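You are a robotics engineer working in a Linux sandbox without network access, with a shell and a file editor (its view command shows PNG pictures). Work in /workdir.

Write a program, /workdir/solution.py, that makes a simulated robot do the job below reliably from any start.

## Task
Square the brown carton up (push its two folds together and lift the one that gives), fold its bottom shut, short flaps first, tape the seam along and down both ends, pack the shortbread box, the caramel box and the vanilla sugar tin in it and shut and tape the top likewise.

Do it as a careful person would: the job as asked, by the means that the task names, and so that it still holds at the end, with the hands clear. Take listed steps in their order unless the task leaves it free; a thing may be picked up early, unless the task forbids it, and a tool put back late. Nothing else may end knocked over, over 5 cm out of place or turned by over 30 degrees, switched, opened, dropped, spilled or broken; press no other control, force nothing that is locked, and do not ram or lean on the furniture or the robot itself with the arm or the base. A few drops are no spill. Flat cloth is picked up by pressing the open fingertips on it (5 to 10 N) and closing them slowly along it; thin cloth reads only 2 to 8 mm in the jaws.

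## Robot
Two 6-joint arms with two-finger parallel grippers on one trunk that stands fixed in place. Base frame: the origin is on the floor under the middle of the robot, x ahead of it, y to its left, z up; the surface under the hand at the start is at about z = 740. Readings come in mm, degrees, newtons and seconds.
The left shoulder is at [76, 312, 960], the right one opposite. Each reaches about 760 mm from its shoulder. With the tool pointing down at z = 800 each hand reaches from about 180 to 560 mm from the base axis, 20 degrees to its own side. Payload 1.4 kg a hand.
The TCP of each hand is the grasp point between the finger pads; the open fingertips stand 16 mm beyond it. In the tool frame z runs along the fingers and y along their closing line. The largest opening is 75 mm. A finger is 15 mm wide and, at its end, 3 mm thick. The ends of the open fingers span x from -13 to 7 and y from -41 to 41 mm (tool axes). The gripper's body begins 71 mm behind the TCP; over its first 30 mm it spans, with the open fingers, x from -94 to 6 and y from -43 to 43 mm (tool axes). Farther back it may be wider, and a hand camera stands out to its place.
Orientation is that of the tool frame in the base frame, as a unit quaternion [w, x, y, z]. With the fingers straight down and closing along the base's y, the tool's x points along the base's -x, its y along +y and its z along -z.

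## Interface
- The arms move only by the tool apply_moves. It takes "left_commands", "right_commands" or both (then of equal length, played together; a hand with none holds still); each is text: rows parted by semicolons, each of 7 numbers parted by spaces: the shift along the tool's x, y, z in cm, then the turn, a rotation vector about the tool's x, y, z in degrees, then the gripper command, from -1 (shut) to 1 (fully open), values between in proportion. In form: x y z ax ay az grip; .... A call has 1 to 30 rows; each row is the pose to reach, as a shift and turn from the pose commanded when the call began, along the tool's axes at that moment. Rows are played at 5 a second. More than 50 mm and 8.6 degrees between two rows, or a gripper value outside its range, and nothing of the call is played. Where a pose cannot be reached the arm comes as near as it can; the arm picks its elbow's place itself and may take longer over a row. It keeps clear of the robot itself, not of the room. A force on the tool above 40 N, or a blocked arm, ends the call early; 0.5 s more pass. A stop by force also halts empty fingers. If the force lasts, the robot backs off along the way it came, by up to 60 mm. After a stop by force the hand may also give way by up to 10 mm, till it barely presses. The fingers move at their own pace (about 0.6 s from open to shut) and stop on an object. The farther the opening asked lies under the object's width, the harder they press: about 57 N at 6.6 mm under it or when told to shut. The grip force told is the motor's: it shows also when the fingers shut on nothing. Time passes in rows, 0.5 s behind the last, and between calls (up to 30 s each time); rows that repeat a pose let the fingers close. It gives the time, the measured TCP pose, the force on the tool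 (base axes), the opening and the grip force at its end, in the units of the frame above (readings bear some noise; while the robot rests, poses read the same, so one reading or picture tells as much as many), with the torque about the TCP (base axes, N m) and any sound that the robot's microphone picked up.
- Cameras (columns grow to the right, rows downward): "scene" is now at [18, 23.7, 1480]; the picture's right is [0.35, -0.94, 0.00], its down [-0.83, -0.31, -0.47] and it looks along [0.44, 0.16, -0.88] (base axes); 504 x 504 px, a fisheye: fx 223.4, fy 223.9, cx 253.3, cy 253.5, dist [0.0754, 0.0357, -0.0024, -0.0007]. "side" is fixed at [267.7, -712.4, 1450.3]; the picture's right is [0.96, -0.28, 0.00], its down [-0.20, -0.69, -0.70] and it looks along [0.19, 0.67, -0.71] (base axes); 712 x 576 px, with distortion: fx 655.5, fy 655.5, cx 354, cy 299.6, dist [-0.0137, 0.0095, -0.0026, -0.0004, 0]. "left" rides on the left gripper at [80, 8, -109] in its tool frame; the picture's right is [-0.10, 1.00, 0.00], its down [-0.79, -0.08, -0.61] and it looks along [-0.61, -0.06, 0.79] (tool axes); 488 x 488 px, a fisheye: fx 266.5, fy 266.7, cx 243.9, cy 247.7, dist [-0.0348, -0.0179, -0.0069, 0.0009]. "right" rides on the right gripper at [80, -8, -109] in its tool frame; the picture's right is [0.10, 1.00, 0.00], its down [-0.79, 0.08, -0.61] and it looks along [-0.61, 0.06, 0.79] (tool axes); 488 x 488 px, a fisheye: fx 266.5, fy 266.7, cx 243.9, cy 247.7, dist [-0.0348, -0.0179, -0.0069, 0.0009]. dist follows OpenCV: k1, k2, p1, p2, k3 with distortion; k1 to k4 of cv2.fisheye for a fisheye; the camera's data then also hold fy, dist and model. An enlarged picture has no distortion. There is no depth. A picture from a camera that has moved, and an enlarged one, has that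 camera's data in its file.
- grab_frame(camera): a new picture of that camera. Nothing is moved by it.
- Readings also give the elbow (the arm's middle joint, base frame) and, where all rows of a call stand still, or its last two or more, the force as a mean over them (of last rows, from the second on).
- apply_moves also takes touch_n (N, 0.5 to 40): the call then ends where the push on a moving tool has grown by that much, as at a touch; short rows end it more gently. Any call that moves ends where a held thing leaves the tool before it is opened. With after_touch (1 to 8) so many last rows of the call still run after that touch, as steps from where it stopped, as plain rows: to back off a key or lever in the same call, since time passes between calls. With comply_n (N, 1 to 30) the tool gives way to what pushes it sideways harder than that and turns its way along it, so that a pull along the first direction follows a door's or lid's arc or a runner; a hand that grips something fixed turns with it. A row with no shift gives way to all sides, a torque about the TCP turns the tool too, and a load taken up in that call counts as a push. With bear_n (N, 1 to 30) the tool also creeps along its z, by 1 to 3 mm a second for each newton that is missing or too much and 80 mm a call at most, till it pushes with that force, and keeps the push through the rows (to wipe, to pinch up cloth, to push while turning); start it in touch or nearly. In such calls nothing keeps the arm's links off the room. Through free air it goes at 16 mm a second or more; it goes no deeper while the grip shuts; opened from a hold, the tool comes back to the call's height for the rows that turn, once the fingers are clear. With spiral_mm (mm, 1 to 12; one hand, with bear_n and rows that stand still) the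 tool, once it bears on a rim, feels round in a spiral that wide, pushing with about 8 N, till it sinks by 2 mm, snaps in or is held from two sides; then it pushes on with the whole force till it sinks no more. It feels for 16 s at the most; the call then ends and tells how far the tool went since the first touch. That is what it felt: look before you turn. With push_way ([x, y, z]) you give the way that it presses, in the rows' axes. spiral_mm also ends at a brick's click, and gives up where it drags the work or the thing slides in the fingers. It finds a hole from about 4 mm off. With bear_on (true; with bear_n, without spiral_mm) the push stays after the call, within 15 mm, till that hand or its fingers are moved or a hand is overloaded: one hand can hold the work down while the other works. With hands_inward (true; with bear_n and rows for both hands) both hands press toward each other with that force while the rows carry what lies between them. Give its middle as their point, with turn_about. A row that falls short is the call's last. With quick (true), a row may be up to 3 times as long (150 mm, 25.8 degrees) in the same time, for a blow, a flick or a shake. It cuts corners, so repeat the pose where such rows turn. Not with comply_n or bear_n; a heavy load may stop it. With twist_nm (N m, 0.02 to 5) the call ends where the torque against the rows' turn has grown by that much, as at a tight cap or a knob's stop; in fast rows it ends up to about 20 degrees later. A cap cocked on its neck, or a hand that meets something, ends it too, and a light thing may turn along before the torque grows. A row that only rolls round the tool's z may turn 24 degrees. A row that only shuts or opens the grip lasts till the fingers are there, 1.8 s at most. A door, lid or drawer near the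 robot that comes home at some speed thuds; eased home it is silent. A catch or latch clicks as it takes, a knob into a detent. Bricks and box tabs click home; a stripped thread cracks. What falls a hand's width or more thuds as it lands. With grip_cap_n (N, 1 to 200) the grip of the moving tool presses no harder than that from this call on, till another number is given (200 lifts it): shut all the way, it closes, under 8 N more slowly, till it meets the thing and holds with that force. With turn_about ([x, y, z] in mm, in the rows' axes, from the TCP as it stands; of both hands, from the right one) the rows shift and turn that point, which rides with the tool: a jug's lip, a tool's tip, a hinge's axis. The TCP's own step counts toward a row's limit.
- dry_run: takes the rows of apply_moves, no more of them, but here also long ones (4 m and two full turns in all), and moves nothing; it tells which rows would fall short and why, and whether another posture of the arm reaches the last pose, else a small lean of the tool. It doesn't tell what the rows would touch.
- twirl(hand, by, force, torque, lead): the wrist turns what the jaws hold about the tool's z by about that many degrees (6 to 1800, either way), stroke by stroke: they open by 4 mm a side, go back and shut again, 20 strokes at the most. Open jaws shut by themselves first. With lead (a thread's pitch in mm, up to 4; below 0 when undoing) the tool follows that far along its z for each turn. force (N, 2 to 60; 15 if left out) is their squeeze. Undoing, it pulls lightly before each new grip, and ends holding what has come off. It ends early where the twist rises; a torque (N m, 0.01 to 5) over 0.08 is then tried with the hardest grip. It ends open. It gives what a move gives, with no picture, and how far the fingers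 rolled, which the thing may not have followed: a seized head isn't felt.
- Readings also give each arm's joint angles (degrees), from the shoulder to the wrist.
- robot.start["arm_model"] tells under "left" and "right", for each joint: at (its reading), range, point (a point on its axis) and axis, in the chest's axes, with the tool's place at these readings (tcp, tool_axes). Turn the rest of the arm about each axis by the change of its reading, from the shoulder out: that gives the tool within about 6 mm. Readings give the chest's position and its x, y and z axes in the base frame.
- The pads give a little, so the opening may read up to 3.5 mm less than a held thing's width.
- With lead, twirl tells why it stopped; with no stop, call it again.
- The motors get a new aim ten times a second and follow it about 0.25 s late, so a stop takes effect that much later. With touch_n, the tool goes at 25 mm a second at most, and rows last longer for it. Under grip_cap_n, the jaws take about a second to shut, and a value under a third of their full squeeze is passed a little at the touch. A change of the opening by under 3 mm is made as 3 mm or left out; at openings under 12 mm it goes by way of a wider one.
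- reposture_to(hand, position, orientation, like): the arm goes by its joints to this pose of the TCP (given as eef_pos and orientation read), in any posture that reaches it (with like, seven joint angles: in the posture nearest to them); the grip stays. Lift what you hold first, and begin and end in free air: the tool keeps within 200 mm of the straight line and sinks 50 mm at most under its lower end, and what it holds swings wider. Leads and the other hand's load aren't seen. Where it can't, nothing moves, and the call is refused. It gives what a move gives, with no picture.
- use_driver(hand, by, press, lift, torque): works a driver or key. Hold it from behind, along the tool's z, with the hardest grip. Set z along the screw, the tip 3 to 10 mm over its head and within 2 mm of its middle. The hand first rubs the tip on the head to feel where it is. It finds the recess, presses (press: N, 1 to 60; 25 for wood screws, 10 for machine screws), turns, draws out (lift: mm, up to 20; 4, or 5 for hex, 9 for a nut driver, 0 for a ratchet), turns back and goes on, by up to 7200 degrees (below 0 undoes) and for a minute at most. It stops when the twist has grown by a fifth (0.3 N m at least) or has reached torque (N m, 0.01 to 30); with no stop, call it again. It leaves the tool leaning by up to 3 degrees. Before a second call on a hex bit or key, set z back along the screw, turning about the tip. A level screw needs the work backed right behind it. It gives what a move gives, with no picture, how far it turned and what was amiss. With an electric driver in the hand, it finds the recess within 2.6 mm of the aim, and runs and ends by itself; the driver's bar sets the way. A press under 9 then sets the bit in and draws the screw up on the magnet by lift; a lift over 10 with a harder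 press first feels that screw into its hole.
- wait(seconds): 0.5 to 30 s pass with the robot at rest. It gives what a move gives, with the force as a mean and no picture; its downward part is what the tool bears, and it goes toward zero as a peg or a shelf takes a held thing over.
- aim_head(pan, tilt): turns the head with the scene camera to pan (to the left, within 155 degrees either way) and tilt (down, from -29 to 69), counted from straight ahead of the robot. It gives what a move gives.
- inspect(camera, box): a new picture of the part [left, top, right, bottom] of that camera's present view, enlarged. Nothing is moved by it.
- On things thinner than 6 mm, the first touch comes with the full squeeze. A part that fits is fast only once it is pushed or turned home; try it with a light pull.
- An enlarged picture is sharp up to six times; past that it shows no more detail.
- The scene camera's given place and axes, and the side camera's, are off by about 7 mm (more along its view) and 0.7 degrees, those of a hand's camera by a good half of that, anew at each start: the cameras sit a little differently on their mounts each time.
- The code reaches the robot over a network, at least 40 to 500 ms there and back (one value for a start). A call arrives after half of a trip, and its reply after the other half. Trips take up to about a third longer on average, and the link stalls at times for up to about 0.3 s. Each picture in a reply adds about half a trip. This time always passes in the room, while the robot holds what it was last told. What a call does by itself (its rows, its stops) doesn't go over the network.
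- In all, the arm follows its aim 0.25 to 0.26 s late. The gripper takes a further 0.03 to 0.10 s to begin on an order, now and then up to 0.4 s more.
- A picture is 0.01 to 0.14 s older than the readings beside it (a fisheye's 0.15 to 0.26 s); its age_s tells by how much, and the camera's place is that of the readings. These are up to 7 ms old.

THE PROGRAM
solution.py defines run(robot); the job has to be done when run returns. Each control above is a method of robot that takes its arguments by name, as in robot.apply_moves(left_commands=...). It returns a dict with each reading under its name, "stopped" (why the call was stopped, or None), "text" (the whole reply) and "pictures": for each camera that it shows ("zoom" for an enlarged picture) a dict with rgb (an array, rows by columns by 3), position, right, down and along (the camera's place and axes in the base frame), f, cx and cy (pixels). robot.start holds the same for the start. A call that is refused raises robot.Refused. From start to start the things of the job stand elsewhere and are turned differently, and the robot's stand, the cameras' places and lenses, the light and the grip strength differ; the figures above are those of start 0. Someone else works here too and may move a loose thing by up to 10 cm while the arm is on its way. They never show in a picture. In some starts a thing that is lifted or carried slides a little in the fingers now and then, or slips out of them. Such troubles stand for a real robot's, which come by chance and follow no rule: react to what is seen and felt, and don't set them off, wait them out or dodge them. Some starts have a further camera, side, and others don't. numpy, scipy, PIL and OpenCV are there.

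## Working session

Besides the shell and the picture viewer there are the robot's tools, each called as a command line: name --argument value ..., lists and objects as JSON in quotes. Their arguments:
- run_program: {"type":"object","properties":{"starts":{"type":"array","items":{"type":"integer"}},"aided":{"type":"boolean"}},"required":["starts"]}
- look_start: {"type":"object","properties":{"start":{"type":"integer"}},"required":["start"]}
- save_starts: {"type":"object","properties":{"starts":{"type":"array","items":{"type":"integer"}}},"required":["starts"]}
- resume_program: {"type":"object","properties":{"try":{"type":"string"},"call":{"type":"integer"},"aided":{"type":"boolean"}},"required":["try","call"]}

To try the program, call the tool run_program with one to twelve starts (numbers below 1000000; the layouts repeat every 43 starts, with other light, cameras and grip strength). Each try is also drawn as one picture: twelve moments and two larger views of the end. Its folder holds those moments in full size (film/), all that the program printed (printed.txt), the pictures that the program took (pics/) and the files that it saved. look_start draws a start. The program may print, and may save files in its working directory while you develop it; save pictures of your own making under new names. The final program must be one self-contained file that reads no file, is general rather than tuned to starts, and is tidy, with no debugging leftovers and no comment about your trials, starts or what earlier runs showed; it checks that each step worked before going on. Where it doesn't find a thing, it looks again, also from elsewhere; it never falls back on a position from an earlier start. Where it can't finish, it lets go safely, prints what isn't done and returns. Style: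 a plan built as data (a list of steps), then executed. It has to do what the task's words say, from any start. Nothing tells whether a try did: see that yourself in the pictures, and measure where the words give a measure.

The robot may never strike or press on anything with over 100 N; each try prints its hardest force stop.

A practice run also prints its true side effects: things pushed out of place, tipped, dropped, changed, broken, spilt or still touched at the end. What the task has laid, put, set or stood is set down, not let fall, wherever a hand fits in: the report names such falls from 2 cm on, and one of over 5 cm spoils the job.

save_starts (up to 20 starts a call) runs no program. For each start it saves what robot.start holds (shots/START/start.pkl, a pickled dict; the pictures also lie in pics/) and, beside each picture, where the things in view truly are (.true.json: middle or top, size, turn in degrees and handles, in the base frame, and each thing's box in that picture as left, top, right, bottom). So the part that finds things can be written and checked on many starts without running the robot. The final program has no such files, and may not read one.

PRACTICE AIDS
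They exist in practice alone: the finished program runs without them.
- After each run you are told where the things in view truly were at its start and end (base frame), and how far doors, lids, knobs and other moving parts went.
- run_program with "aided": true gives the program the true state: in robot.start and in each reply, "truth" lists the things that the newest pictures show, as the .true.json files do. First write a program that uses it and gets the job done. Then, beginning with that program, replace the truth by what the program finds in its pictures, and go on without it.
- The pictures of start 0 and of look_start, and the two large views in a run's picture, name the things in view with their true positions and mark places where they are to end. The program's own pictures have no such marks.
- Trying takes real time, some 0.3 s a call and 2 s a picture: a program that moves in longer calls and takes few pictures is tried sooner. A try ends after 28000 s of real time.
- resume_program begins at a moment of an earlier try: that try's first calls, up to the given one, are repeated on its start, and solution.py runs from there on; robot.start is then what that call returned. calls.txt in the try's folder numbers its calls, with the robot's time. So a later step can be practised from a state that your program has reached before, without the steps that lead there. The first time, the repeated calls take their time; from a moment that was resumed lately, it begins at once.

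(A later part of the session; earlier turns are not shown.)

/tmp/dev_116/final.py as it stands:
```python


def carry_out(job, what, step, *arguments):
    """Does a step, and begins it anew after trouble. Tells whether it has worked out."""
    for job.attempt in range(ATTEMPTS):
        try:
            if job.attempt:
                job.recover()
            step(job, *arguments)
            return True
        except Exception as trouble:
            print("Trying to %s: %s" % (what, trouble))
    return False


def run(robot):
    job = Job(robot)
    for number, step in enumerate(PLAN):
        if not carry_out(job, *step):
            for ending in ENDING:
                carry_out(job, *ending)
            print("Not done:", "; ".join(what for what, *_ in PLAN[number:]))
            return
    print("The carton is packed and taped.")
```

```bash
cd /workdir/dev; wc -l base.py rig.py calib.py see.py things.py strokes.py bench.py plan.py job.py final.py dbg.py fake.py lib.py; cat plan.py
```

```text
   316 base.py
   230 rig.py
   179 calib.py
   144 see.py
    78 things.py
   347 strokes.py
   242 bench.py
   351 plan.py
   617 job.py
    24 final.py
   128 dbg.py
    81 fake.py
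    42 lib.py
  2779 total


# ---------------------------------------------------------------- choosing how and where

AMPLE, ENOUGH = 15.0, 3.0
ARMS_APART = 35.0


def poses_of(keys):
    return [key if isinstance(key, Pose) else key.pose for key in keys]


def lead_for(hand, key):
    """How far the command has to lead the tool for the whole force of a key."""
    return key.pose.gap(aim_of(hand, key, 10 * LEAD))[0]


def arm_in(hand, poses, opening, padding=0.0):
    """The balls that cover an arm in some poses, with a padding around its links."""
    balls = hand_balls(opening)
    centres, radii = arm_balls(hand, [joints_for(hand, pose) for pose in poses], balls)
    return centres, radii + padding * (np.arange(len(radii)) >= len(balls))


class Planner:
    """Picks, among the ways to do a thing, one that the arms reach with room to spare."""

    def __init__(self, bench):
        self.bench = bench

    def ease(self, hand, keys, opening=0.0, carried=(), beside=None, panels=(), ignore=("carton",)):
        """The least of the joints' margins (degrees) and of the room around the arm, weighted alike.

        The arm is to keep clear of the other hand's key beside it, and all but the fingers' ends of the panels.
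        """
        least = AMPLE
        for pose in poses_of(keys):
            least = min(least, margin(hand, pose))
            if least < 0:
                return -50.0
        least = min(least, *(margin(hand, aim_of(hand, key)) + 4 for key in keys))
        postures = [joints_for(hand, pose) for pose in poses_of(keys)]
        arm = arm_balls(hand, postures, np.vstack([hand_balls(opening)[6:], *carried]))
        boxes = [box for name, box in self.bench.boxes.items() if name not in ignore]
        room = [clearance(arm, boxes).min()]
        if beside is not None:
            aims = arm_in(hand, [aim_of(hand, key) for key in keys], opening)
            room += [clearance(arm, (), arm_in(other(hand), [beside.pose], PIN_OPENING, ARMS_APART + 10)).min(),
                     clearance(aims, (), arm_in(other(hand), [aim_of(other(hand), beside)], 25, ARMS_APART)).min()]
        room += [2 * (panel_distance(arm[0], *panel) - arm[1]).min() for panel in panels]
        return min(least, min(room) / 1.5 + 3)

    def both(self, strokes):
        return min(self.ease(hand, keys) for hand, keys in strokes.items())

    @staticmethod
    def best(options, judge, wanted=AMPLE):
        """The ease of the first option that is as easy as wanted, or else of the easiest, and that option."""
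        best = -99.0, None
        for option in options:
            best = max(best, (judge(*option), option), key=lambda pair: pair[0])
            if best[0] >= wanted:
                break
        return best

    def footing(self, frame, half, ignore=("carton",), overhang=10):
        """How far a rectangle on the table stays from the table's edge and from the things on it."""
        rim = frame.at(outline(-vec(*half, 0), 2 * half[0] * X, 2 * half[1] * Y, 15)[:, :3]) * (1, 1, 0) + (TABLE + 5) * Z
        return min(rim[:, 0].min() - self.bench.edge + overhang,
                   *(box_distance(rim, *box).min() for name, box in self.bench.boxes.items() if name not in ignore))

    def folding(self, carton, side, wanted=10):
        """The hand with which to fold a flap, and its roll, tilt and slope; a long flap takes a stiff posture."""
        def judge(hand, *how):
            keys = fold_stroke(carton, side, -3, *how)[::3]
            ease = self.ease(hand, keys, panels=panels)
            return min(ease, AMPLE + (0.9 * LEAD - lead_for(hand, keys[1])) / 2) if ease > 0 and side % 2 else ease

        options = product(HANDS, range(-165, 181, 15), range(-45, 46, 15), (22, 17))
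        options = sorted(options, key=lambda how: abs(how[1]) / 3 + abs(how[2]) + abs(how[3] - 22))
        panels = placed([flap_panel(k, 0 if k % 2 else 85) for k in range(4) if k % 2 != side % 2], carton)
        return self.best(options, judge, wanted)

    def crimping(self, carton, side, wanted=10):
        """The hand with which to pinch a short flap toward its wall, and which way it faces, its tilt and its place."""
        def judge(hand, *how):
            return self.ease(hand, crimp_stroke(carton, side, *how), 40, panels=panels)

        panels = placed([flap_panel(k, -3) for k in (1, 3)], carton)
        options = [(hand, facing, tilt, along) for tilt in (10, 20, 0, 30) for hand in HANDS[::-1] for facing in (1, -1)
                   for along in (15, 30, 0)]
        return self.best(options, judge, wanted)

    def taping(self, carton, wanted=AMPLE, leans=(15, 25, 5, 35)):
        """The ease of the whole run with the gun, the lean of the grip on it, and how the left hand holds and pins."""
        def running(grip, places, beside=None):
            return self.ease("right", tape_stroke(carton, grip, places), 22, gun_balls(grip), beside, ignore=both)

        def helping(grip, places, stroke):
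            ease = self.ease("left", stroke[:1] + stroke[-1:], PIN_OPENING, ignore=both)
            return ease if ease < 0 else min(ease, running(grip, places, stroke[-1]))

        def judge(lean):
            grip, first, last = gun_grip(lean), up_the_end(5)[::2] + ON_TO_THE_TOP[::2], down_the_end(7) + cutting(57)[1:]
            least = running(grip, first + ALONG_THE_SEAM + last + OFF_THE_END)
            if least < 0:
                return least
            held, hold = self.best(product((60, 70, 50), (0, -20, 20)),
                                   lambda *how: helping(grip, first[::4], hold_stroke(carton, *how)), wanted)
            pinned, pin = self.best(product((0, 180), (60, 72), (-55, -40, -70)),
                                    lambda *how: helping(grip, last, pin_stroke(carton, *how)), wanted)
            hows[lean] = lean, hold, pin
            return min(least, held, pinned)

        both, hows = ("carton", "gun"), {}
        ease, (lean,) = self.best(zip(leans), judge, wanted)
        return ease, hows.get(lean)

    def handling(self, poses, grip):
        """How easily the gun is taken by a grip, or laid down, at some poses."""
        return self.ease("right", [key for pose in poses for key in reaching(pose * grip)], 55, ignore=["gun"])

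    def gun_moving(self, gun, goal):
        """The grip by which the gun is best moved from one pose to another."""
        grips = [(gun_grip(lean, working),) for working in (False, True) for lean in (15, 0, 30, -15)]
        return self.best(grips, lambda grip: self.handling((gun, goal), grip), 10)

    def parking(self, gun, grip):
        """A pose for the gun, near the one it has, in which the hand reaches a grip."""
        def judge(place):
            room = min(self.footing(place.along(x, y, 0), half, ("gun", "gun board"), 150)
                       for x, y, half in ((-70, -18, (80, 25)), (75, 0, (85, 65))))
            ease = min(self.handling([place], grip), room / 2)
            return min(ease, self.gun_moving(gun, place)[0]) if ease > 0 else ease

        places = [gun.turned(Z, yaw, gun.at(GUN_HUB)).moved(vec(x, y, 0))
                  for yaw in range(-60, 121, 10) for x in (0, -30, 30, -60) for y in (0, -20, 20)]
        return self.best(zip(sorted(places, key=lambda place: np.dot(gun.gap(place), (0.2, 1)))), judge, 10)

    def sealing(self, carton, sides=range(4), wanted=10):
        """The ease of folding some flaps and of taping, at one place."""
        least = self.taping(carton, wanted)[0]
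        for side in sides:
            least = min(least, self.folding(carton, side, wanted)[0]) if least > ENOUGH else least
        return least

    def sealing_place(self, height):
        """A free place where all flaps can be folded and taped."""
        usual = flat_pose(450, -150, TABLE + height, 130)
        places = [usual.moved(vec(x, y, 0)).turned(Z, yaw) for x in range(-105, 40, 15) for y in range(-120, 41, 20)
                  for yaw in (-15, -12, -8, -4, 0, 2)]
        places = [(place, self.footing(place, vec(*HALF) + 2))
                  for place in sorted(places, key=lambda place: np.dot(usual.gap(place), (1, 3)))]
        ease, (place, _) = self.best([(place, room) for place, room in places if room > 10][:80],
                                     lambda place, room: min(self.sealing(place), room / 2), 10)
        if ease < 0:
            raise Trouble("there is no place to seal the carton at")
        return place

    def elbow_room(self, flat, along):
        """The room around the flat carton, and for a finger beside each of its folds."""
        left, right = (self.footing(flat.along(along, y, 0), (25, 2)) for y in (112, -265))
        return min(left - 8, right - 6, self.footing(flat.along(0, -75, 0), (126, 186), overhang=35) + 3)

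    def squeezing(self, flat):
        """How easily the flat carton is squeezed where it lies, and where and with what tilt the fingers do it."""
        def judge(*how):
            hardest = [arm_in(hand, [aim_of(hand, key, SIDEWAYS_LEAD)], 0) for hand, key in squeeze_keys(flat, *how, 25, 6).items()]
            room = min((box_distance(centres, *STAND) - radii).min() for centres, radii in hardest)
            return min(self.elbow_room(flat, how[0]), self.both(squeeze_strokes(flat, *how)), room / 2 + 5)

        return self.best(((along, tilt) for tilt in (8, 0, 14) for along in (0, -25, 25)), judge, 10)

    def flat_place(self, flat):
        """Where to slide the flat carton, so that it can be squeezed and later be raised by its near end."""
        def room(place):
            return min((place.at(0, -60, 0)[0] - 365) / 5, self.elbow_room(place, 0), 9)

        def judge(place):
            return min(room(place), self.squeezing(place)[0])

        places = [flat.moved(vec(x, y, 0)).turned(Z, yaw, flat.at(x, y - 75, 0))
                  for x in range(-60, 101, 20) for y in range(-48, 49, 6) for yaw in (0, -8, 8)]
        places.sort(key=lambda place: np.dot(flat.gap(place), (1, 4)) - 30 * room(place))
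        ease, (place,) = self.best(zip(places[:40]), judge, room(places[0]) - 1)
        return flat if judge(flat) > min(ease - 3, ENOUGH) else place

    def overturning(self, tube, skew):
        """How far to slide the leaning carton while tipping it over, and where and with what tilt the fingers do it."""
        def judge(shift, *how):
            strokes, away, over = overturn_strokes(tube, skew, shift, *how)
            room = self.footing(tube.along(0, 22 - shift, 0), (126, HALF[0] + 22))
            return min(room + 10, self.both(strokes), self.ease("left", [away]), self.ease("right", over))

        shifts = sorted((100, 65, 35, 0), key=lambda shift: abs(tube.p[1] - shift + 160))
        return self.best(product(shifts, (0, -25, 25), (15, 25, 5, 35)), judge, 8)

    @staticmethod
    def flap_grips(side, bend):
        """The grips on a flap with which the hand stays clear of the carton, before and after it shuts."""
        def room(grip, flap, opening):
            balls = hand_balls(opening)
            centres = flap_grip(Pose(), side, *grip, bend, flap).at(balls[:, :3])
            return min((panel_distance(centres, *panel) - balls[:, 3])[14 * (k == 4 + side and not opening):].min()
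                       for k, panel in enumerate(carton_panels([-flap * (k == side) for k in range(4)], TALL)))

        grips = [(facing, roll, -share * roll) for roll in sorted(range(-70, 71, 10), key=abs)
                 for facing in (1, -1) for share in (0.4, 1.0)]
        return [grip for grip in grips if min(room(grip, 0, PINCH_OPENING), room(grip, bend, 0)) > 2]

    def raising(self, lying, height, goal):
        """The place, a goal or one near it, at which to stand the carton up, and the hand and its grip on the upper flap."""
        def keys(place, grip, bend, sag=0):
            return pinch_stroke(raising(lying, place, height, bend, sag), 3, grip)

        def room(place):
            rims = np.vstack([outline(*panel, 25) for panel in carton_panels((0,) * 4, height)])[:, :3]
            swept = np.vstack([row[0].at(rims) for row in raising(lying, place, height, 0, 0)[2:]])
            return min(box_distance(swept, *box).min() for box in (STAND, self.bench.boxes["leaflet"]))

        def judge(place, hand, grip, bend, sag):
            return min(self.ease(hand, keys(place, grip, bend, sag)[4:], 30), starts[hand, grip, bend]) - sag / 12

        starts = {(hand, grip, bend): self.ease(hand, keys(goal, grip, bend)[:4], PINCH_OPENING) - bend / 15 - abs(grip[2]) / 40
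                  for bend in (15, 28, 40, 50) for grip in self.flap_grips(3, bend) for hand in HANDS}
        hows = sorted(starts, key=starts.get, reverse=True)
        hows = hows[:max(12, sum(ease > 4 for ease in starts.values()))]
        places = [flat_pose(x, y, TABLE + height, heading) for x in range(290, 460, 25) for y in range(-280, 30, 35)
                  for heading in (80, 95, 110)]
        places = [place for place in sorted(places, key=lambda place: np.dot(goal.gap(place), (1, 2)))
                  if self.footing(place, vec(*HALF) + 2) > 14 and room(place) > 2]
        return self.best([(goal, *how, sag) for sag in (0, 12) for how in hows] * int(room(goal) > 2)
                         + [(place, *how, sag) for sag in (0, 12) for place in places[:30] for how in hows[:12]], judge, 4)

    def clamping(self, path, wanted=10):
        """The ease of clamping the carton along a path, and how each hand is turned so that the carton swings past it."""
        def judge(hand, *how):
            keys = clamp_stroke(hand, path, *how)
            x, y, z = (path[0][0].local(keys[3].pose.at(balls[:, :3])) - CLAMP_SPOT).T
            room = np.min(np.maximum(SIGN[hand] * y - HALF[0] - 2, np.hypot(x, z) - swing) - balls[:, 3]) + 6
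            return min(room, self.ease(hand, keys[-1:2:-2] + keys[:2])) if room > 0 else -50.0

        swing = math.hypot(HALF[1] - CLAMP_SPOT[0], TALL / 2 + CLAMP_SPOT[2])
        balls, turned, least, hows = hand_balls(0)[6:], path[-1][1], AMPLE, {}
        options = list(product((0, 30, 60, -30, 90, -60, 120, -90), (45, 35, 60), range(0, 106, 15)))
        options.sort(key=lambda how: abs(how[2] - turned / 2 - 20) / 2 + abs(how[0]) / 3 + abs(how[1] - 45))
        for hand in HANDS[::-1]:
            ease, hows[hand] = self.best(options, lambda *how: judge(hand, *how), wanted)
            least = min(least, ease)
            if least < 0:
                break
        return least, hows

    def pulling(self, carton, goal, sides):
        """How the carton is best slid by one of its upright flaps: the ease, the hand's opening and its stroke."""
        strokes = ((hand, pull_stroke(carton, goal, side, grip))
                   for side in sides for hand in HANDS[::-1] for grip in self.flap_grips(side, 0))
        ease, only = self.best(strokes, lambda hand, keys: self.ease(hand, keys, PINCH_OPENING), 7)
        return ease, PINCH_OPENING, dict([only])

    def towing(self, carton, goal, shut):
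        """How the carton is best slid by its top: the ease, the hands' opening and their strokes.

        Fingertips near opposite corners also turn it; else one hand presses on its middle, across the seam if that is open.
        """
        def best_stroke(hands, spot, push, headings, opening):
            strokes = ((hand, tow_stroke(carton, goal, spot, push, *how))
                       for how in product(headings, (25, 40, 10, 55, -10)) for hand in hands)
            return self.best(strokes, lambda hand, keys: self.ease(hand, keys, opening), 7)

        for y in (-40, 40) if shut else ():
            (left, one), (right, another) = (best_stroke([hand], (88 * s, y * s), 6, (-30 - 40 * s, -30, -30 - 80 * s), 0)
                                             for hand, s in SIGN.items())
            if min(left, right) > ENOUGH:
                return min(left, right), 0, dict([one, another])
        ease, only = best_stroke(HANDS[::-1], (0, 0), 10, (0, -25, 25) if shut else (90, -90), PINCH_OPENING)
        return ease, PINCH_OPENING, dict([only])

    def rolling_place(self, carton):
        """A free place near the carton, from which the hands can roll it over."""
        places = [flat_pose(x, y, carton.p[2], yaw) for x in range(360, 460, 20) for y in range(-220, -100, 20) for yaw in (112, 100)]
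        places.sort(key=lambda place: np.dot(carton.gap(place), (1, 3)))
        return self.best(zip(places), lambda place: self.footing(place, vec(*HALF) + 2))[1][0]

    def rolling(self, start, goal):
        """The path along which to roll the carton over to a free place, from which it can be stood up at a goal."""
        def judge(place, follow):
            ease = self.clamping(rolling(start, place, follow), 7)[0]
            return min(ease, self.raising(place, SHORT, goal)[0] + 3) if ease > ENOUGH else ease - 20

        usual = flat_pose(420, -170, TABLE, 12)
        places = [usual.moved(vec(x, y, 0)).turned(Z, yaw) for x in range(-75, 60, 25) for y in range(-90, 150, 30)
                  for yaw in (-24, -12, 0, 12)]
        places = [place for place in sorted(places, key=lambda place: np.dot(usual.gap(place), (1, 3)))
                  if self.footing(place, (TALL / 2, HALF[0] + 2)) > 8]
        return self.best(product(places[:25], (65, 90)), judge, 7)

    def taking(self, hand, name, place, *how):
        """How easily a hand takes one of the goods from a place, or leaves it there."""
        pose = place * goods_grip(2 * self.bench.boxes[name][1], PACKING[name][0], *how)
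        return self.ease(hand, [pose, reaching(pose)[0], pose.moved(30 * Z)], 75, ignore=[name])

    def picking(self, hand, name, place):
        """How a hand best takes one of the goods from a place; the right one has to hold it squarely."""
        hows = [(1,), (-1,)] if hand == "right" else sorted(
            product((1, -1), range(-60, 61, 15), range(-21, 22, 7), (0, -10, 10, -18, 18)),
            key=lambda how: np.dot(np.abs(how[1:]), (1, 2.5, 2.5)))
        return self.best(hows, lambda *how: self.taking(hand, name, place, *how), 12)

    def free_spots(self, name):
        """Places on the bare table between the arms for one of the goods, with room for the fingers."""
        half = self.bench.boxes[name][1]
        places = [flat_pose(x, y, TABLE + half[2], yaw) for x in range(250, 480, 15) for y in range(-120, 141, 15)
                  for yaw in range(0, 180, 20)]
        places.sort(key=lambda place: math.hypot(place.p[0] - 340, place.p[1]))
        return (place for place in places if self.footing(place, half[:2] + (0, 10), [name], 5) > 10)

    def relaying(self, name, pitch):
        """A place at which the left hand can leave one of the goods for the right one, and which way it faces there."""
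        def judge(place, facing):
            ease = self.taking("left", name, place, facing, pitch)
            return min(ease, max(self.picking("right", name, place)[0], ENOUGH)) if ease > 0 else ease

        return self.best(((place, facing) for place in islice(self.free_spots(name), 100) for facing in (1, -1)), judge, 7)

    def packing(self, carton, name):
        """The ease of lowering one of the goods into the carton, and the stroke that does it."""
        size, lane = 2 * self.bench.boxes[name][1], PACKING[name][1]
        strokes = [lane_stroke(carton, size, lane, facing, lean) if lane else top_stroke(carton, size, 40, lean)
                   for lean in (0, 6, 12) for facing in (1, -1)]
        ease, (stroke,) = self.best(zip(strokes), lambda keys: self.ease("right", keys, size[1], ignore=("carton", name)), 7)
        return ease, stroke

    def filling(self, carton, names):
        """How easily some goods are brought into the carton, were it to stand at a place."""
        boxes, kept = self.bench.boxes, self.bench.boxes["carton"]
        boxes["carton"] = carton.along(0, 0, FLAP - TALL / 2), vec(HALF[0] + 2, HALF[1] + 6, TALL / 2)
        least = min(self.packing(carton, name)[0] for name in names)
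        if least > 0:
            least = min(least, self.relaying(names[0], 0)[0])
        boxes["carton"] = kept
        return least

    def packing_place(self, names):
        """A free place for filling the carton, as near as can be to where it will be sealed."""
        sealing = self.sealing_place(SHORT)
        places = [sealing.moved(vec(x, y, 0)).turned(Z, yaw) for x in range(-75, 30, 25) for y in range(-150, 31, 30)
                  for yaw in (0, -15, -30)]
        places = [place for place in sorted(places, key=lambda place: np.dot(sealing.gap(place), (1, 2)))
                  if self.footing(place, vec(*HALF) + 2) > 10]
        return self.best(zip(places), lambda place: self.filling(place, names), 7)[1][0]
```

```bash
cd /workdir/dev; sed -n 1,330p job.py
```

```text
# ---------------------------------------------------------------- the steps

class Job:
    """The steps of the job. Each can be begun anew after it went wrong, and checks its outcome."""

    def __init__(self, robot):
        self.rig = Rig(robot)
        self.bench = Bench(self.rig)
        self.planner = Planner(self.bench)
        self.held, self.gun_home, self.attempt = dict.fromkeys(HANDS), None, 0

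    def calibrate(self):
        self.bench.calibrate()

    def survey(self):
        self.bench.survey()

    def approach(self, plan):
        """Takes hands to where their strokes on the carton begin, and anew if it has been moved meanwhile."""
        def go_there():
            for hand, keys in strokes.items():
                self.rig.travel(hand, poses_of(keys)[0])

        for attempt in range(4):
            planned, strokes = self.bench.carton, plan(self.bench.carton)
            go_there()
            if np.all(np.array(planned.gap(self.bench.find_carton())) < (5, 3)):
                go_there()
                return strokes
        raise Trouble("the carton does not stay in its place")

    def hover(self, hand, pose, grip, look):
        """Takes a hand over a thing and looks from there, until the thing lies where the hand expects it."""
        for attempt in range(4):
            self.rig.travel(hand, reaching(pose * grip)[0])
            expected, pose = pose, look()
            if np.all(np.array(expected.gap(pose)) < (12, 8)):
                self.rig.travel(hand, reaching(pose * grip)[0])
                return pose
        raise Trouble("the thing does not stay in its place")

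    def hold(self, hand, name=None, grip=None, balls=np.zeros((0, 4)), load=None):
        """Notes what a hand holds, if anything."""
        self.held[hand], self.rig.carried[hand], self.rig.load[hand] = name and (name, grip), balls, load

    # Squaring the carton up

    def make_room(self):
        """Slides the flat carton to where a finger fits beside each of its folds."""
        rig, bench, planner = self.rig, self.bench, self.planner
        for attempt in range(3):
            flat = bench.carton
            goal = planner.flat_place(flat)
            if goal is flat:
                return
            how = planner.best(product((0, 30), (20, 10, 0)), lambda *how: planner.both(drag_strokes(flat, goal, *how)))[1]
            rig.move(self.approach(lambda flat: drag_strokes(flat, goal, *how)), step=6)
            bench.expect(bench.form._replace(pose=goal))
            bench.aside(*HANDS)
            bench.find_carton(30)

    def plant(self, hand, how):
        """Sets a fingertip on the table beside a fold; it is there when it stands lower than on the carton."""
        def touch(gap):
            rig.go(hand, rig.sent[hand].moved(max(0, TABLE + 25 - rig.tip(hand)[2]) * Z),
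                   beside_fold(flat, hand, gap, 22, *how), step=12)
            rig.go(hand, Key(beside_fold(flat, hand, gap, -4, *how), -4 * Z), step=6, hold=1)
            return rig.tip(hand)[2]

        rig, flat = self.rig, self.bench.carton
        top = touch(-25)
        for gap in (8, 13, 4, 19, 0):
            level = touch(gap)
            print('   plant',hand,gap,'%.1f %.1f'%(top,level))
            if level < top - 3.5:
                return rig.correct(hand, (TABLE - level) * Z)
        raise Trouble("no room for a finger beside the carton's %s fold" % hand)

    def squeeze(self):
        """Pushes the flat carton's folds together and lifts the one that gives."""
        def plan(flat):
            hows.append(self.planner.squeezing(flat)[1])
            return squeeze_strokes(flat, *hows[-1])

        def span():
            left, right = (flat.pose.local(rig.tip(hand)) for hand in HANDS)
            print('   sq',fm(left),fm(right),fm(rig.force('left')@flat.pose.R),fm(rig.force('right')@flat.pose.R),'%.0f'%np.linalg.norm(left-right),end=''); state('',('lw',))
            if left[1] - right[1] < 335 or left[2] > 8:
                raise Trouble("a finger has slipped off its fold")
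            return np.linalg.norm(left - right)

        rig, bench, hows = self.rig, self.bench, []
        if bench.form.skew > 15:
            return
        rig.set_jaws(0, *HANDS)
        self.make_room()
        strokes = self.approach(plan)
        for hand in HANDS:
            self.plant(hand, hows[-1])
        flat, spans = bench.form, []
        bench.expect(*(flat._replace(skew=skew) for skew in (42, 2, 18, 24, 30, 36, 48, 54, 60)))
        for stage, step in ((1, 3), (2, 8)):
            rig.move({hand: [keys[stage]] for hand, keys in strokes.items()}, step=step)
            spans.append(span())
        for push in (21, 25):
            for force, angle in ((14, 4), (push, 6), (18, 16), (8, 30)):
                keys = squeeze_keys(flat.pose, *hows[-1], force, angle)
                rig.move({hand: [aim_of(hand, key, SIDEWAYS_LEAD)] for hand, key in keys.items()}, step=8, hold=2)
                spans.append(span())
            if spans[-1] < spans[1] - 6:
                break
        else:
            rig.move({hand: keys[2:0:-1] for hand, keys in strokes.items()}, step=8)
            raise Trouble("the carton's folds do not give")
        rig.move({hand: keys[4:] for hand, keys in strokes.items()}, step=9)
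        bench.aside(*HANDS)
        bench.find_carton()
        if bench.form.skew < 15:
            raise Trouble("the carton has stayed flat")

    def square(self):
        """Tips the leaning walls over until they stay upright."""
        def plan(tube):
            hows.append(self.planner.overturning(tube, bench.form.skew)[1])
            return overturn_strokes(tube, bench.form.skew, *hows[-1])[0]

        rig, bench, hows = self.rig, self.bench, []
        for attempt in range(2):
            if bench.form.skew >= 82:
                return
            rig.set_jaws(0, *HANDS)
            strokes, leaning = self.approach(plan), bench.form
            _, away, over = overturn_strokes(leaning.pose, leaning.skew, *hows[-1])
            slid = leaning.pose.along(0, -hows[-1][0], 0)
            bench.expect(*(Form(slid, leaning.size, skew) for skew in (90, 30, 38, 46, 54, 62, *range(70, 112, 4))))
            rig.move(strokes, step=9)
            rig.go("left", away, away.pose.moved(130 * Z + 60 * Y))
            rig.go("right", *over[:2], step=7)
            rig.call("wait", seconds=15)
            rig.go("right", *over[2:], step=9)
            bench.aside(*HANDS)
            bench.find_carton(30)
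        if not 74 <= bench.form.skew <= 106:
            raise Trouble("the carton is not square")

    # Turning and moving the carton

    def carry(self, strokes, *outcomes):
        """Pinches a flap, takes the carton along by it and lets go."""
        rig, ((hand, keys),) = self.rig, strokes.items()
        rig.go(hand, *keys[1:3], step=10)
        rig.set_jaws(0, hand)
        rig.go(hand, keys[3], step=7, hold=3)
        if not 0.5 < rig.opening(hand) < 7:
            raise Trouble("the flap is not between the fingers")
        self.bench.expect(*outcomes)
        rig.go(hand, *keys[4:-1], step=12)
        rig.grip(hand, 30)
        rig.go(hand, keys[-1], step=12)

    def stand_up(self, height):
        """Raises the lying carton by its upper flap and stands it, with that end up, where it is needed."""
        def plan(lying):
            ease, (place, hand, grip, bend, sag) = planner.raising(lying, height, goal)
            if ease < -5:
                raise Trouble("the carton's flap is out of reach")
            places.append(place)
            rig.set_jaws(PINCH_OPENING, hand)
            return {hand: pinch_stroke(raising(lying, place, height, bend, sag), 3, grip)}

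        rig, bench, planner, places = self.rig, self.bench, self.planner, []
        if not bench.form.flaps:
            goal = planner.sealing_place(TALL) if height == TALL else planner.packing_place(list(GOODS))
            strokes, lying = self.approach(plan), bench.form
            standing = Form(places[-1], height, lying.skew, (0, 0, 0, -8))
            self.carry(strokes, standing, lying)
            bench.expect(*(standing._replace(skew=skew) for skew in (range(74, 103, 4) if height == TALL else [90])), lying)
            bench.aside(*strokes)
            bench.find_carton(35, 15)
        if not bench.form.flaps:
            raise Trouble("the carton has not stood up")
        for side in range(4):
            bench.measure_flap(side, range(-30, 16, 2))
        print('   flaps',bench.form.flaps,bench.form.skew)

    def tow(self, strokes, goal):
        """Presses on the carton and slides it; the soft arms are led on by as much as they lag."""
        rig, bench = self.rig, self.bench
        rig.move({hand: keys[1:3] for hand, keys in strokes.items()}, step=7)
        wanted = {hand: goal.at(bench.carton.local(rig.tip(hand))) for hand in strokes}
        bench.expect(*(bench.form._replace(pose=bench.carton.blend(goal, share)) for share in (1, 0.5, 0)))
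        rig.move({hand: keys[3:] for hand, keys in strokes.items()}, step=7)
        for attempt in range(3):
            lags = {hand: (wanted[hand] - rig.tip(hand)) * (1, 1, 0) for hand in strokes}
            print('   tow lag',[fm(l) for l in lags.values()]); show(rig,'tow',list(strokes),True)
            if max(map(np.linalg.norm, lags.values())) < 5:
                break
            rig.move({hand: [rig.sent[hand].moved(np.clip(lag, -12, 12))] for hand, lag in lags.items()}, step=5)
        ends = {hand: Pose(rig.pose(hand).p, keys[3].pose.R) for hand, keys in strokes.items()}
        rig.move({hand: [Key(end, -4 * Z), end.moved(35 * Z), end.moved(75 * Z)] for hand, end in ends.items()}, step=9)

    def slide(self, goal):
        """Slides the standing carton to a goal: by a long flap while one is upright, else by pressing on it."""
        def plan(carton):
            ease, opening, strokes = planner.pulling(carton, goal, upright) if upright else planner.towing(carton, goal, shut)
            if ease < -2:
                raise Trouble("the carton is out of reach")
            rig.set_jaws(opening, *strokes)
            return strokes

        rig, bench, planner = self.rig, self.bench, self.planner
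        upright, shut = [side for side in (1, 3) if bench.form.flaps[side] < 20], is_shut(bench.form)
        strokes = self.approach(plan)
        if upright:
            self.carry(strokes, bench.form._replace(pose=goal), bench.form)
        else:
            self.tow(strokes, goal)
        bench.aside(*strokes)
        bench.find_carton(30, 15)

    def shift(self, ease, better):
        """Brings the standing carton to a better place, unless a step is easy enough where it is."""
        bench = self.bench
        for wanted in (7, ENOUGH, 0):
            present = ease(bench.carton)
            if present >= wanted:
                return
            goal = better()
            if np.all(np.array(goal.gap(bench.carton)) < ((14, 4) if present >= ENOUGH else (8, 2))):
                break
            self.slide(goal)
        if ease(bench.carton) < -2:
            raise Trouble("the carton is out of reach")

    def lay_down(self):
        """Clamps the carton's ends between the hands and rolls it over: its open end then faces the robot, or is up."""
        def plan(carton):
            path = rolling(ground(carton), place, follow)
            ease, hows = planner.clamping(path)
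            if ease < 0:
                raise Trouble("the carton's ends are out of reach")
            return {hand: clamp_stroke(hand, path, *hows[hand]) for hand in HANDS}

        def ease_at(carton):
            return min(planner.clamping(rolling(ground(carton), ground(carton), 65)[:2])[0], max(0, 127 - carton.yaw))

        rig, bench, planner = self.rig, self.bench, self.planner
        if not is_shut(bench.form):
            return
        self.shift(ease_at, lambda: planner.rolling_place(bench.carton))
        place, follow = planner.rolling(ground(bench.carton), planner.packing_place(list(GOODS)))[1]
        rig.set_jaws(0, *HANDS)
        strokes = self.approach(plan)
        upright = Form(flat_pose(*place.p[:2], TABLE + SHORT, place.yaw + 90), SHORT, 90, (0,) * 4)
        unrolled = bench.form._replace(pose=bench.carton.blend(upright.pose.moved((TALL - SHORT) * Z), 0.5))
        bench.expect(Form(place, TALL + CARD, 90), upright, unrolled)
        for part in (slice(0,5),slice(5,6),slice(6,7),slice(7,10)):
            rig.move({hand: keys[part] for hand, keys in strokes.items()}, step=8); show(rig,'clamp',HANDS,True)
        rig.move({hand: keys[10:] for hand, keys in strokes.items()}, step=8)
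        bench.aside(*HANDS)
        bench.find_carton(50, 18)
        if is_shut(bench.form):
            raise Trouble("the carton has not rolled over")

    # Folding

    def fold(self, side):
        """Folds a flap in, and again if it springs back too far."""
        def plan(carton):
            hand, *how = planner.folding(carton, side)[1]
            rig.set_jaws(0, hand)
            return {hand: fold_stroke(carton, side, min(bench.form.flaps[side], 50), *how)}

        def ease(carton):
            return planner.sealing(carton, range(side, 4, 2)) if side % 2 else planner.folding(carton, side, 7)[0]

        rig, bench, planner = self.rig, self.bench, self.planner
        usual, most, seconds = ((62, 100, 0.5), (53, 68, 25))[side % 2]
        for attempt in range(2):
            if bench.form.flaps[side] >= 50:
                return
            self.shift(ease, lambda: planner.sealing_place(bench.form.size))
            (hand, keys), = self.approach(plan).items()
            folded = with_flaps(bench.form, usual, side)
            bench.expect(folded, bench.form, with_flaps(folded, usual / 2, side))
            rig.go(hand, keys[1], step=7)
            rig.go(hand, keys[2], step=8)
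            wedged = side == 1 and bench.form.size == SHORT and bench.form.flaps[side] < 30
            for key in keys[3:6] * wedged:
                rig.go(hand, key, step=1.5)
                print('   wedge',fm(bench.carton.local(rig.tip(hand))),fm(bench.carton.local(key.pose.at(0,0,TIP))),fm(rig.force(hand)@bench.carton.R),end=''); state('',('bt','lt','rt','lw'))
            rig.go(hand, *keys[3 + 3 * wedged:], step=6)
            rig.call("wait", seconds=seconds)
            show(rig,'folded',[hand],True)
            rig.go(hand, *poses_of(keys[7:3:-1]), keys[4].pose.moved(45 * Z), step=12)
            bench.expect(*(folded._replace(skew=skew) for skew in {folded.skew, (folded.skew + 90) / 2, 90}))
            bench.aside(hand)
            bench.find_carton()
            bench.measure_flap(side, range(-12, most, 2))
            print('   rest',bench.form.flaps,bench.form.skew); state()
        if bench.form.flaps[side] < 45:
            raise Trouble("the flap does not stay down")

    def crimp(self, side):
        """Pinches a folded short flap far in, so that it stays level: one that stands proud jams the long flaps."""
        def plan(carton):
            hand, *how = planner.crimping(carton, side)[1]
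            rig.set_jaws(75, hand)
            return {hand: crimp_stroke(carton, side, *how)}

        rig, bench, planner = self.rig, self.bench, self.planner
        self.shift(lambda carton: planner.crimping(carton, side)[0] + 3, lambda: planner.sealing_place(bench.form.size))
        (hand, keys), = self.approach(plan).items()
        bench.expect(with_flaps(bench.form, 87, side), bench.form)
        rig.go(hand, *keys[1:3], step=7)
        show(rig,'level',[hand],True)
        rig.set_jaws(56, hand)
        rig.go(hand, keys[3], step=6)
        show(rig,'deep',[hand],True)
        for share in (1.0, 0.58, 0.58):
            depth = -bench.carton.local(rig.tip(hand))[2]
            rig.grip(hand, np.clip(share * depth + 1, 13, 45), grip_cap_n=18)
            print('   d %.0f gf %.0f'%(depth,rig.now[hand+'_gripper_force']),end=''); show(rig,'',[hand],True)
        opening = rig.opening(hand)
        rig.call("wait", seconds=10)
        rig.grip(hand, 56, grip_cap_n=200)
        rig.go(hand, *poses_of(keys[2::-1]), step=12)
        bench.aside(hand)
```

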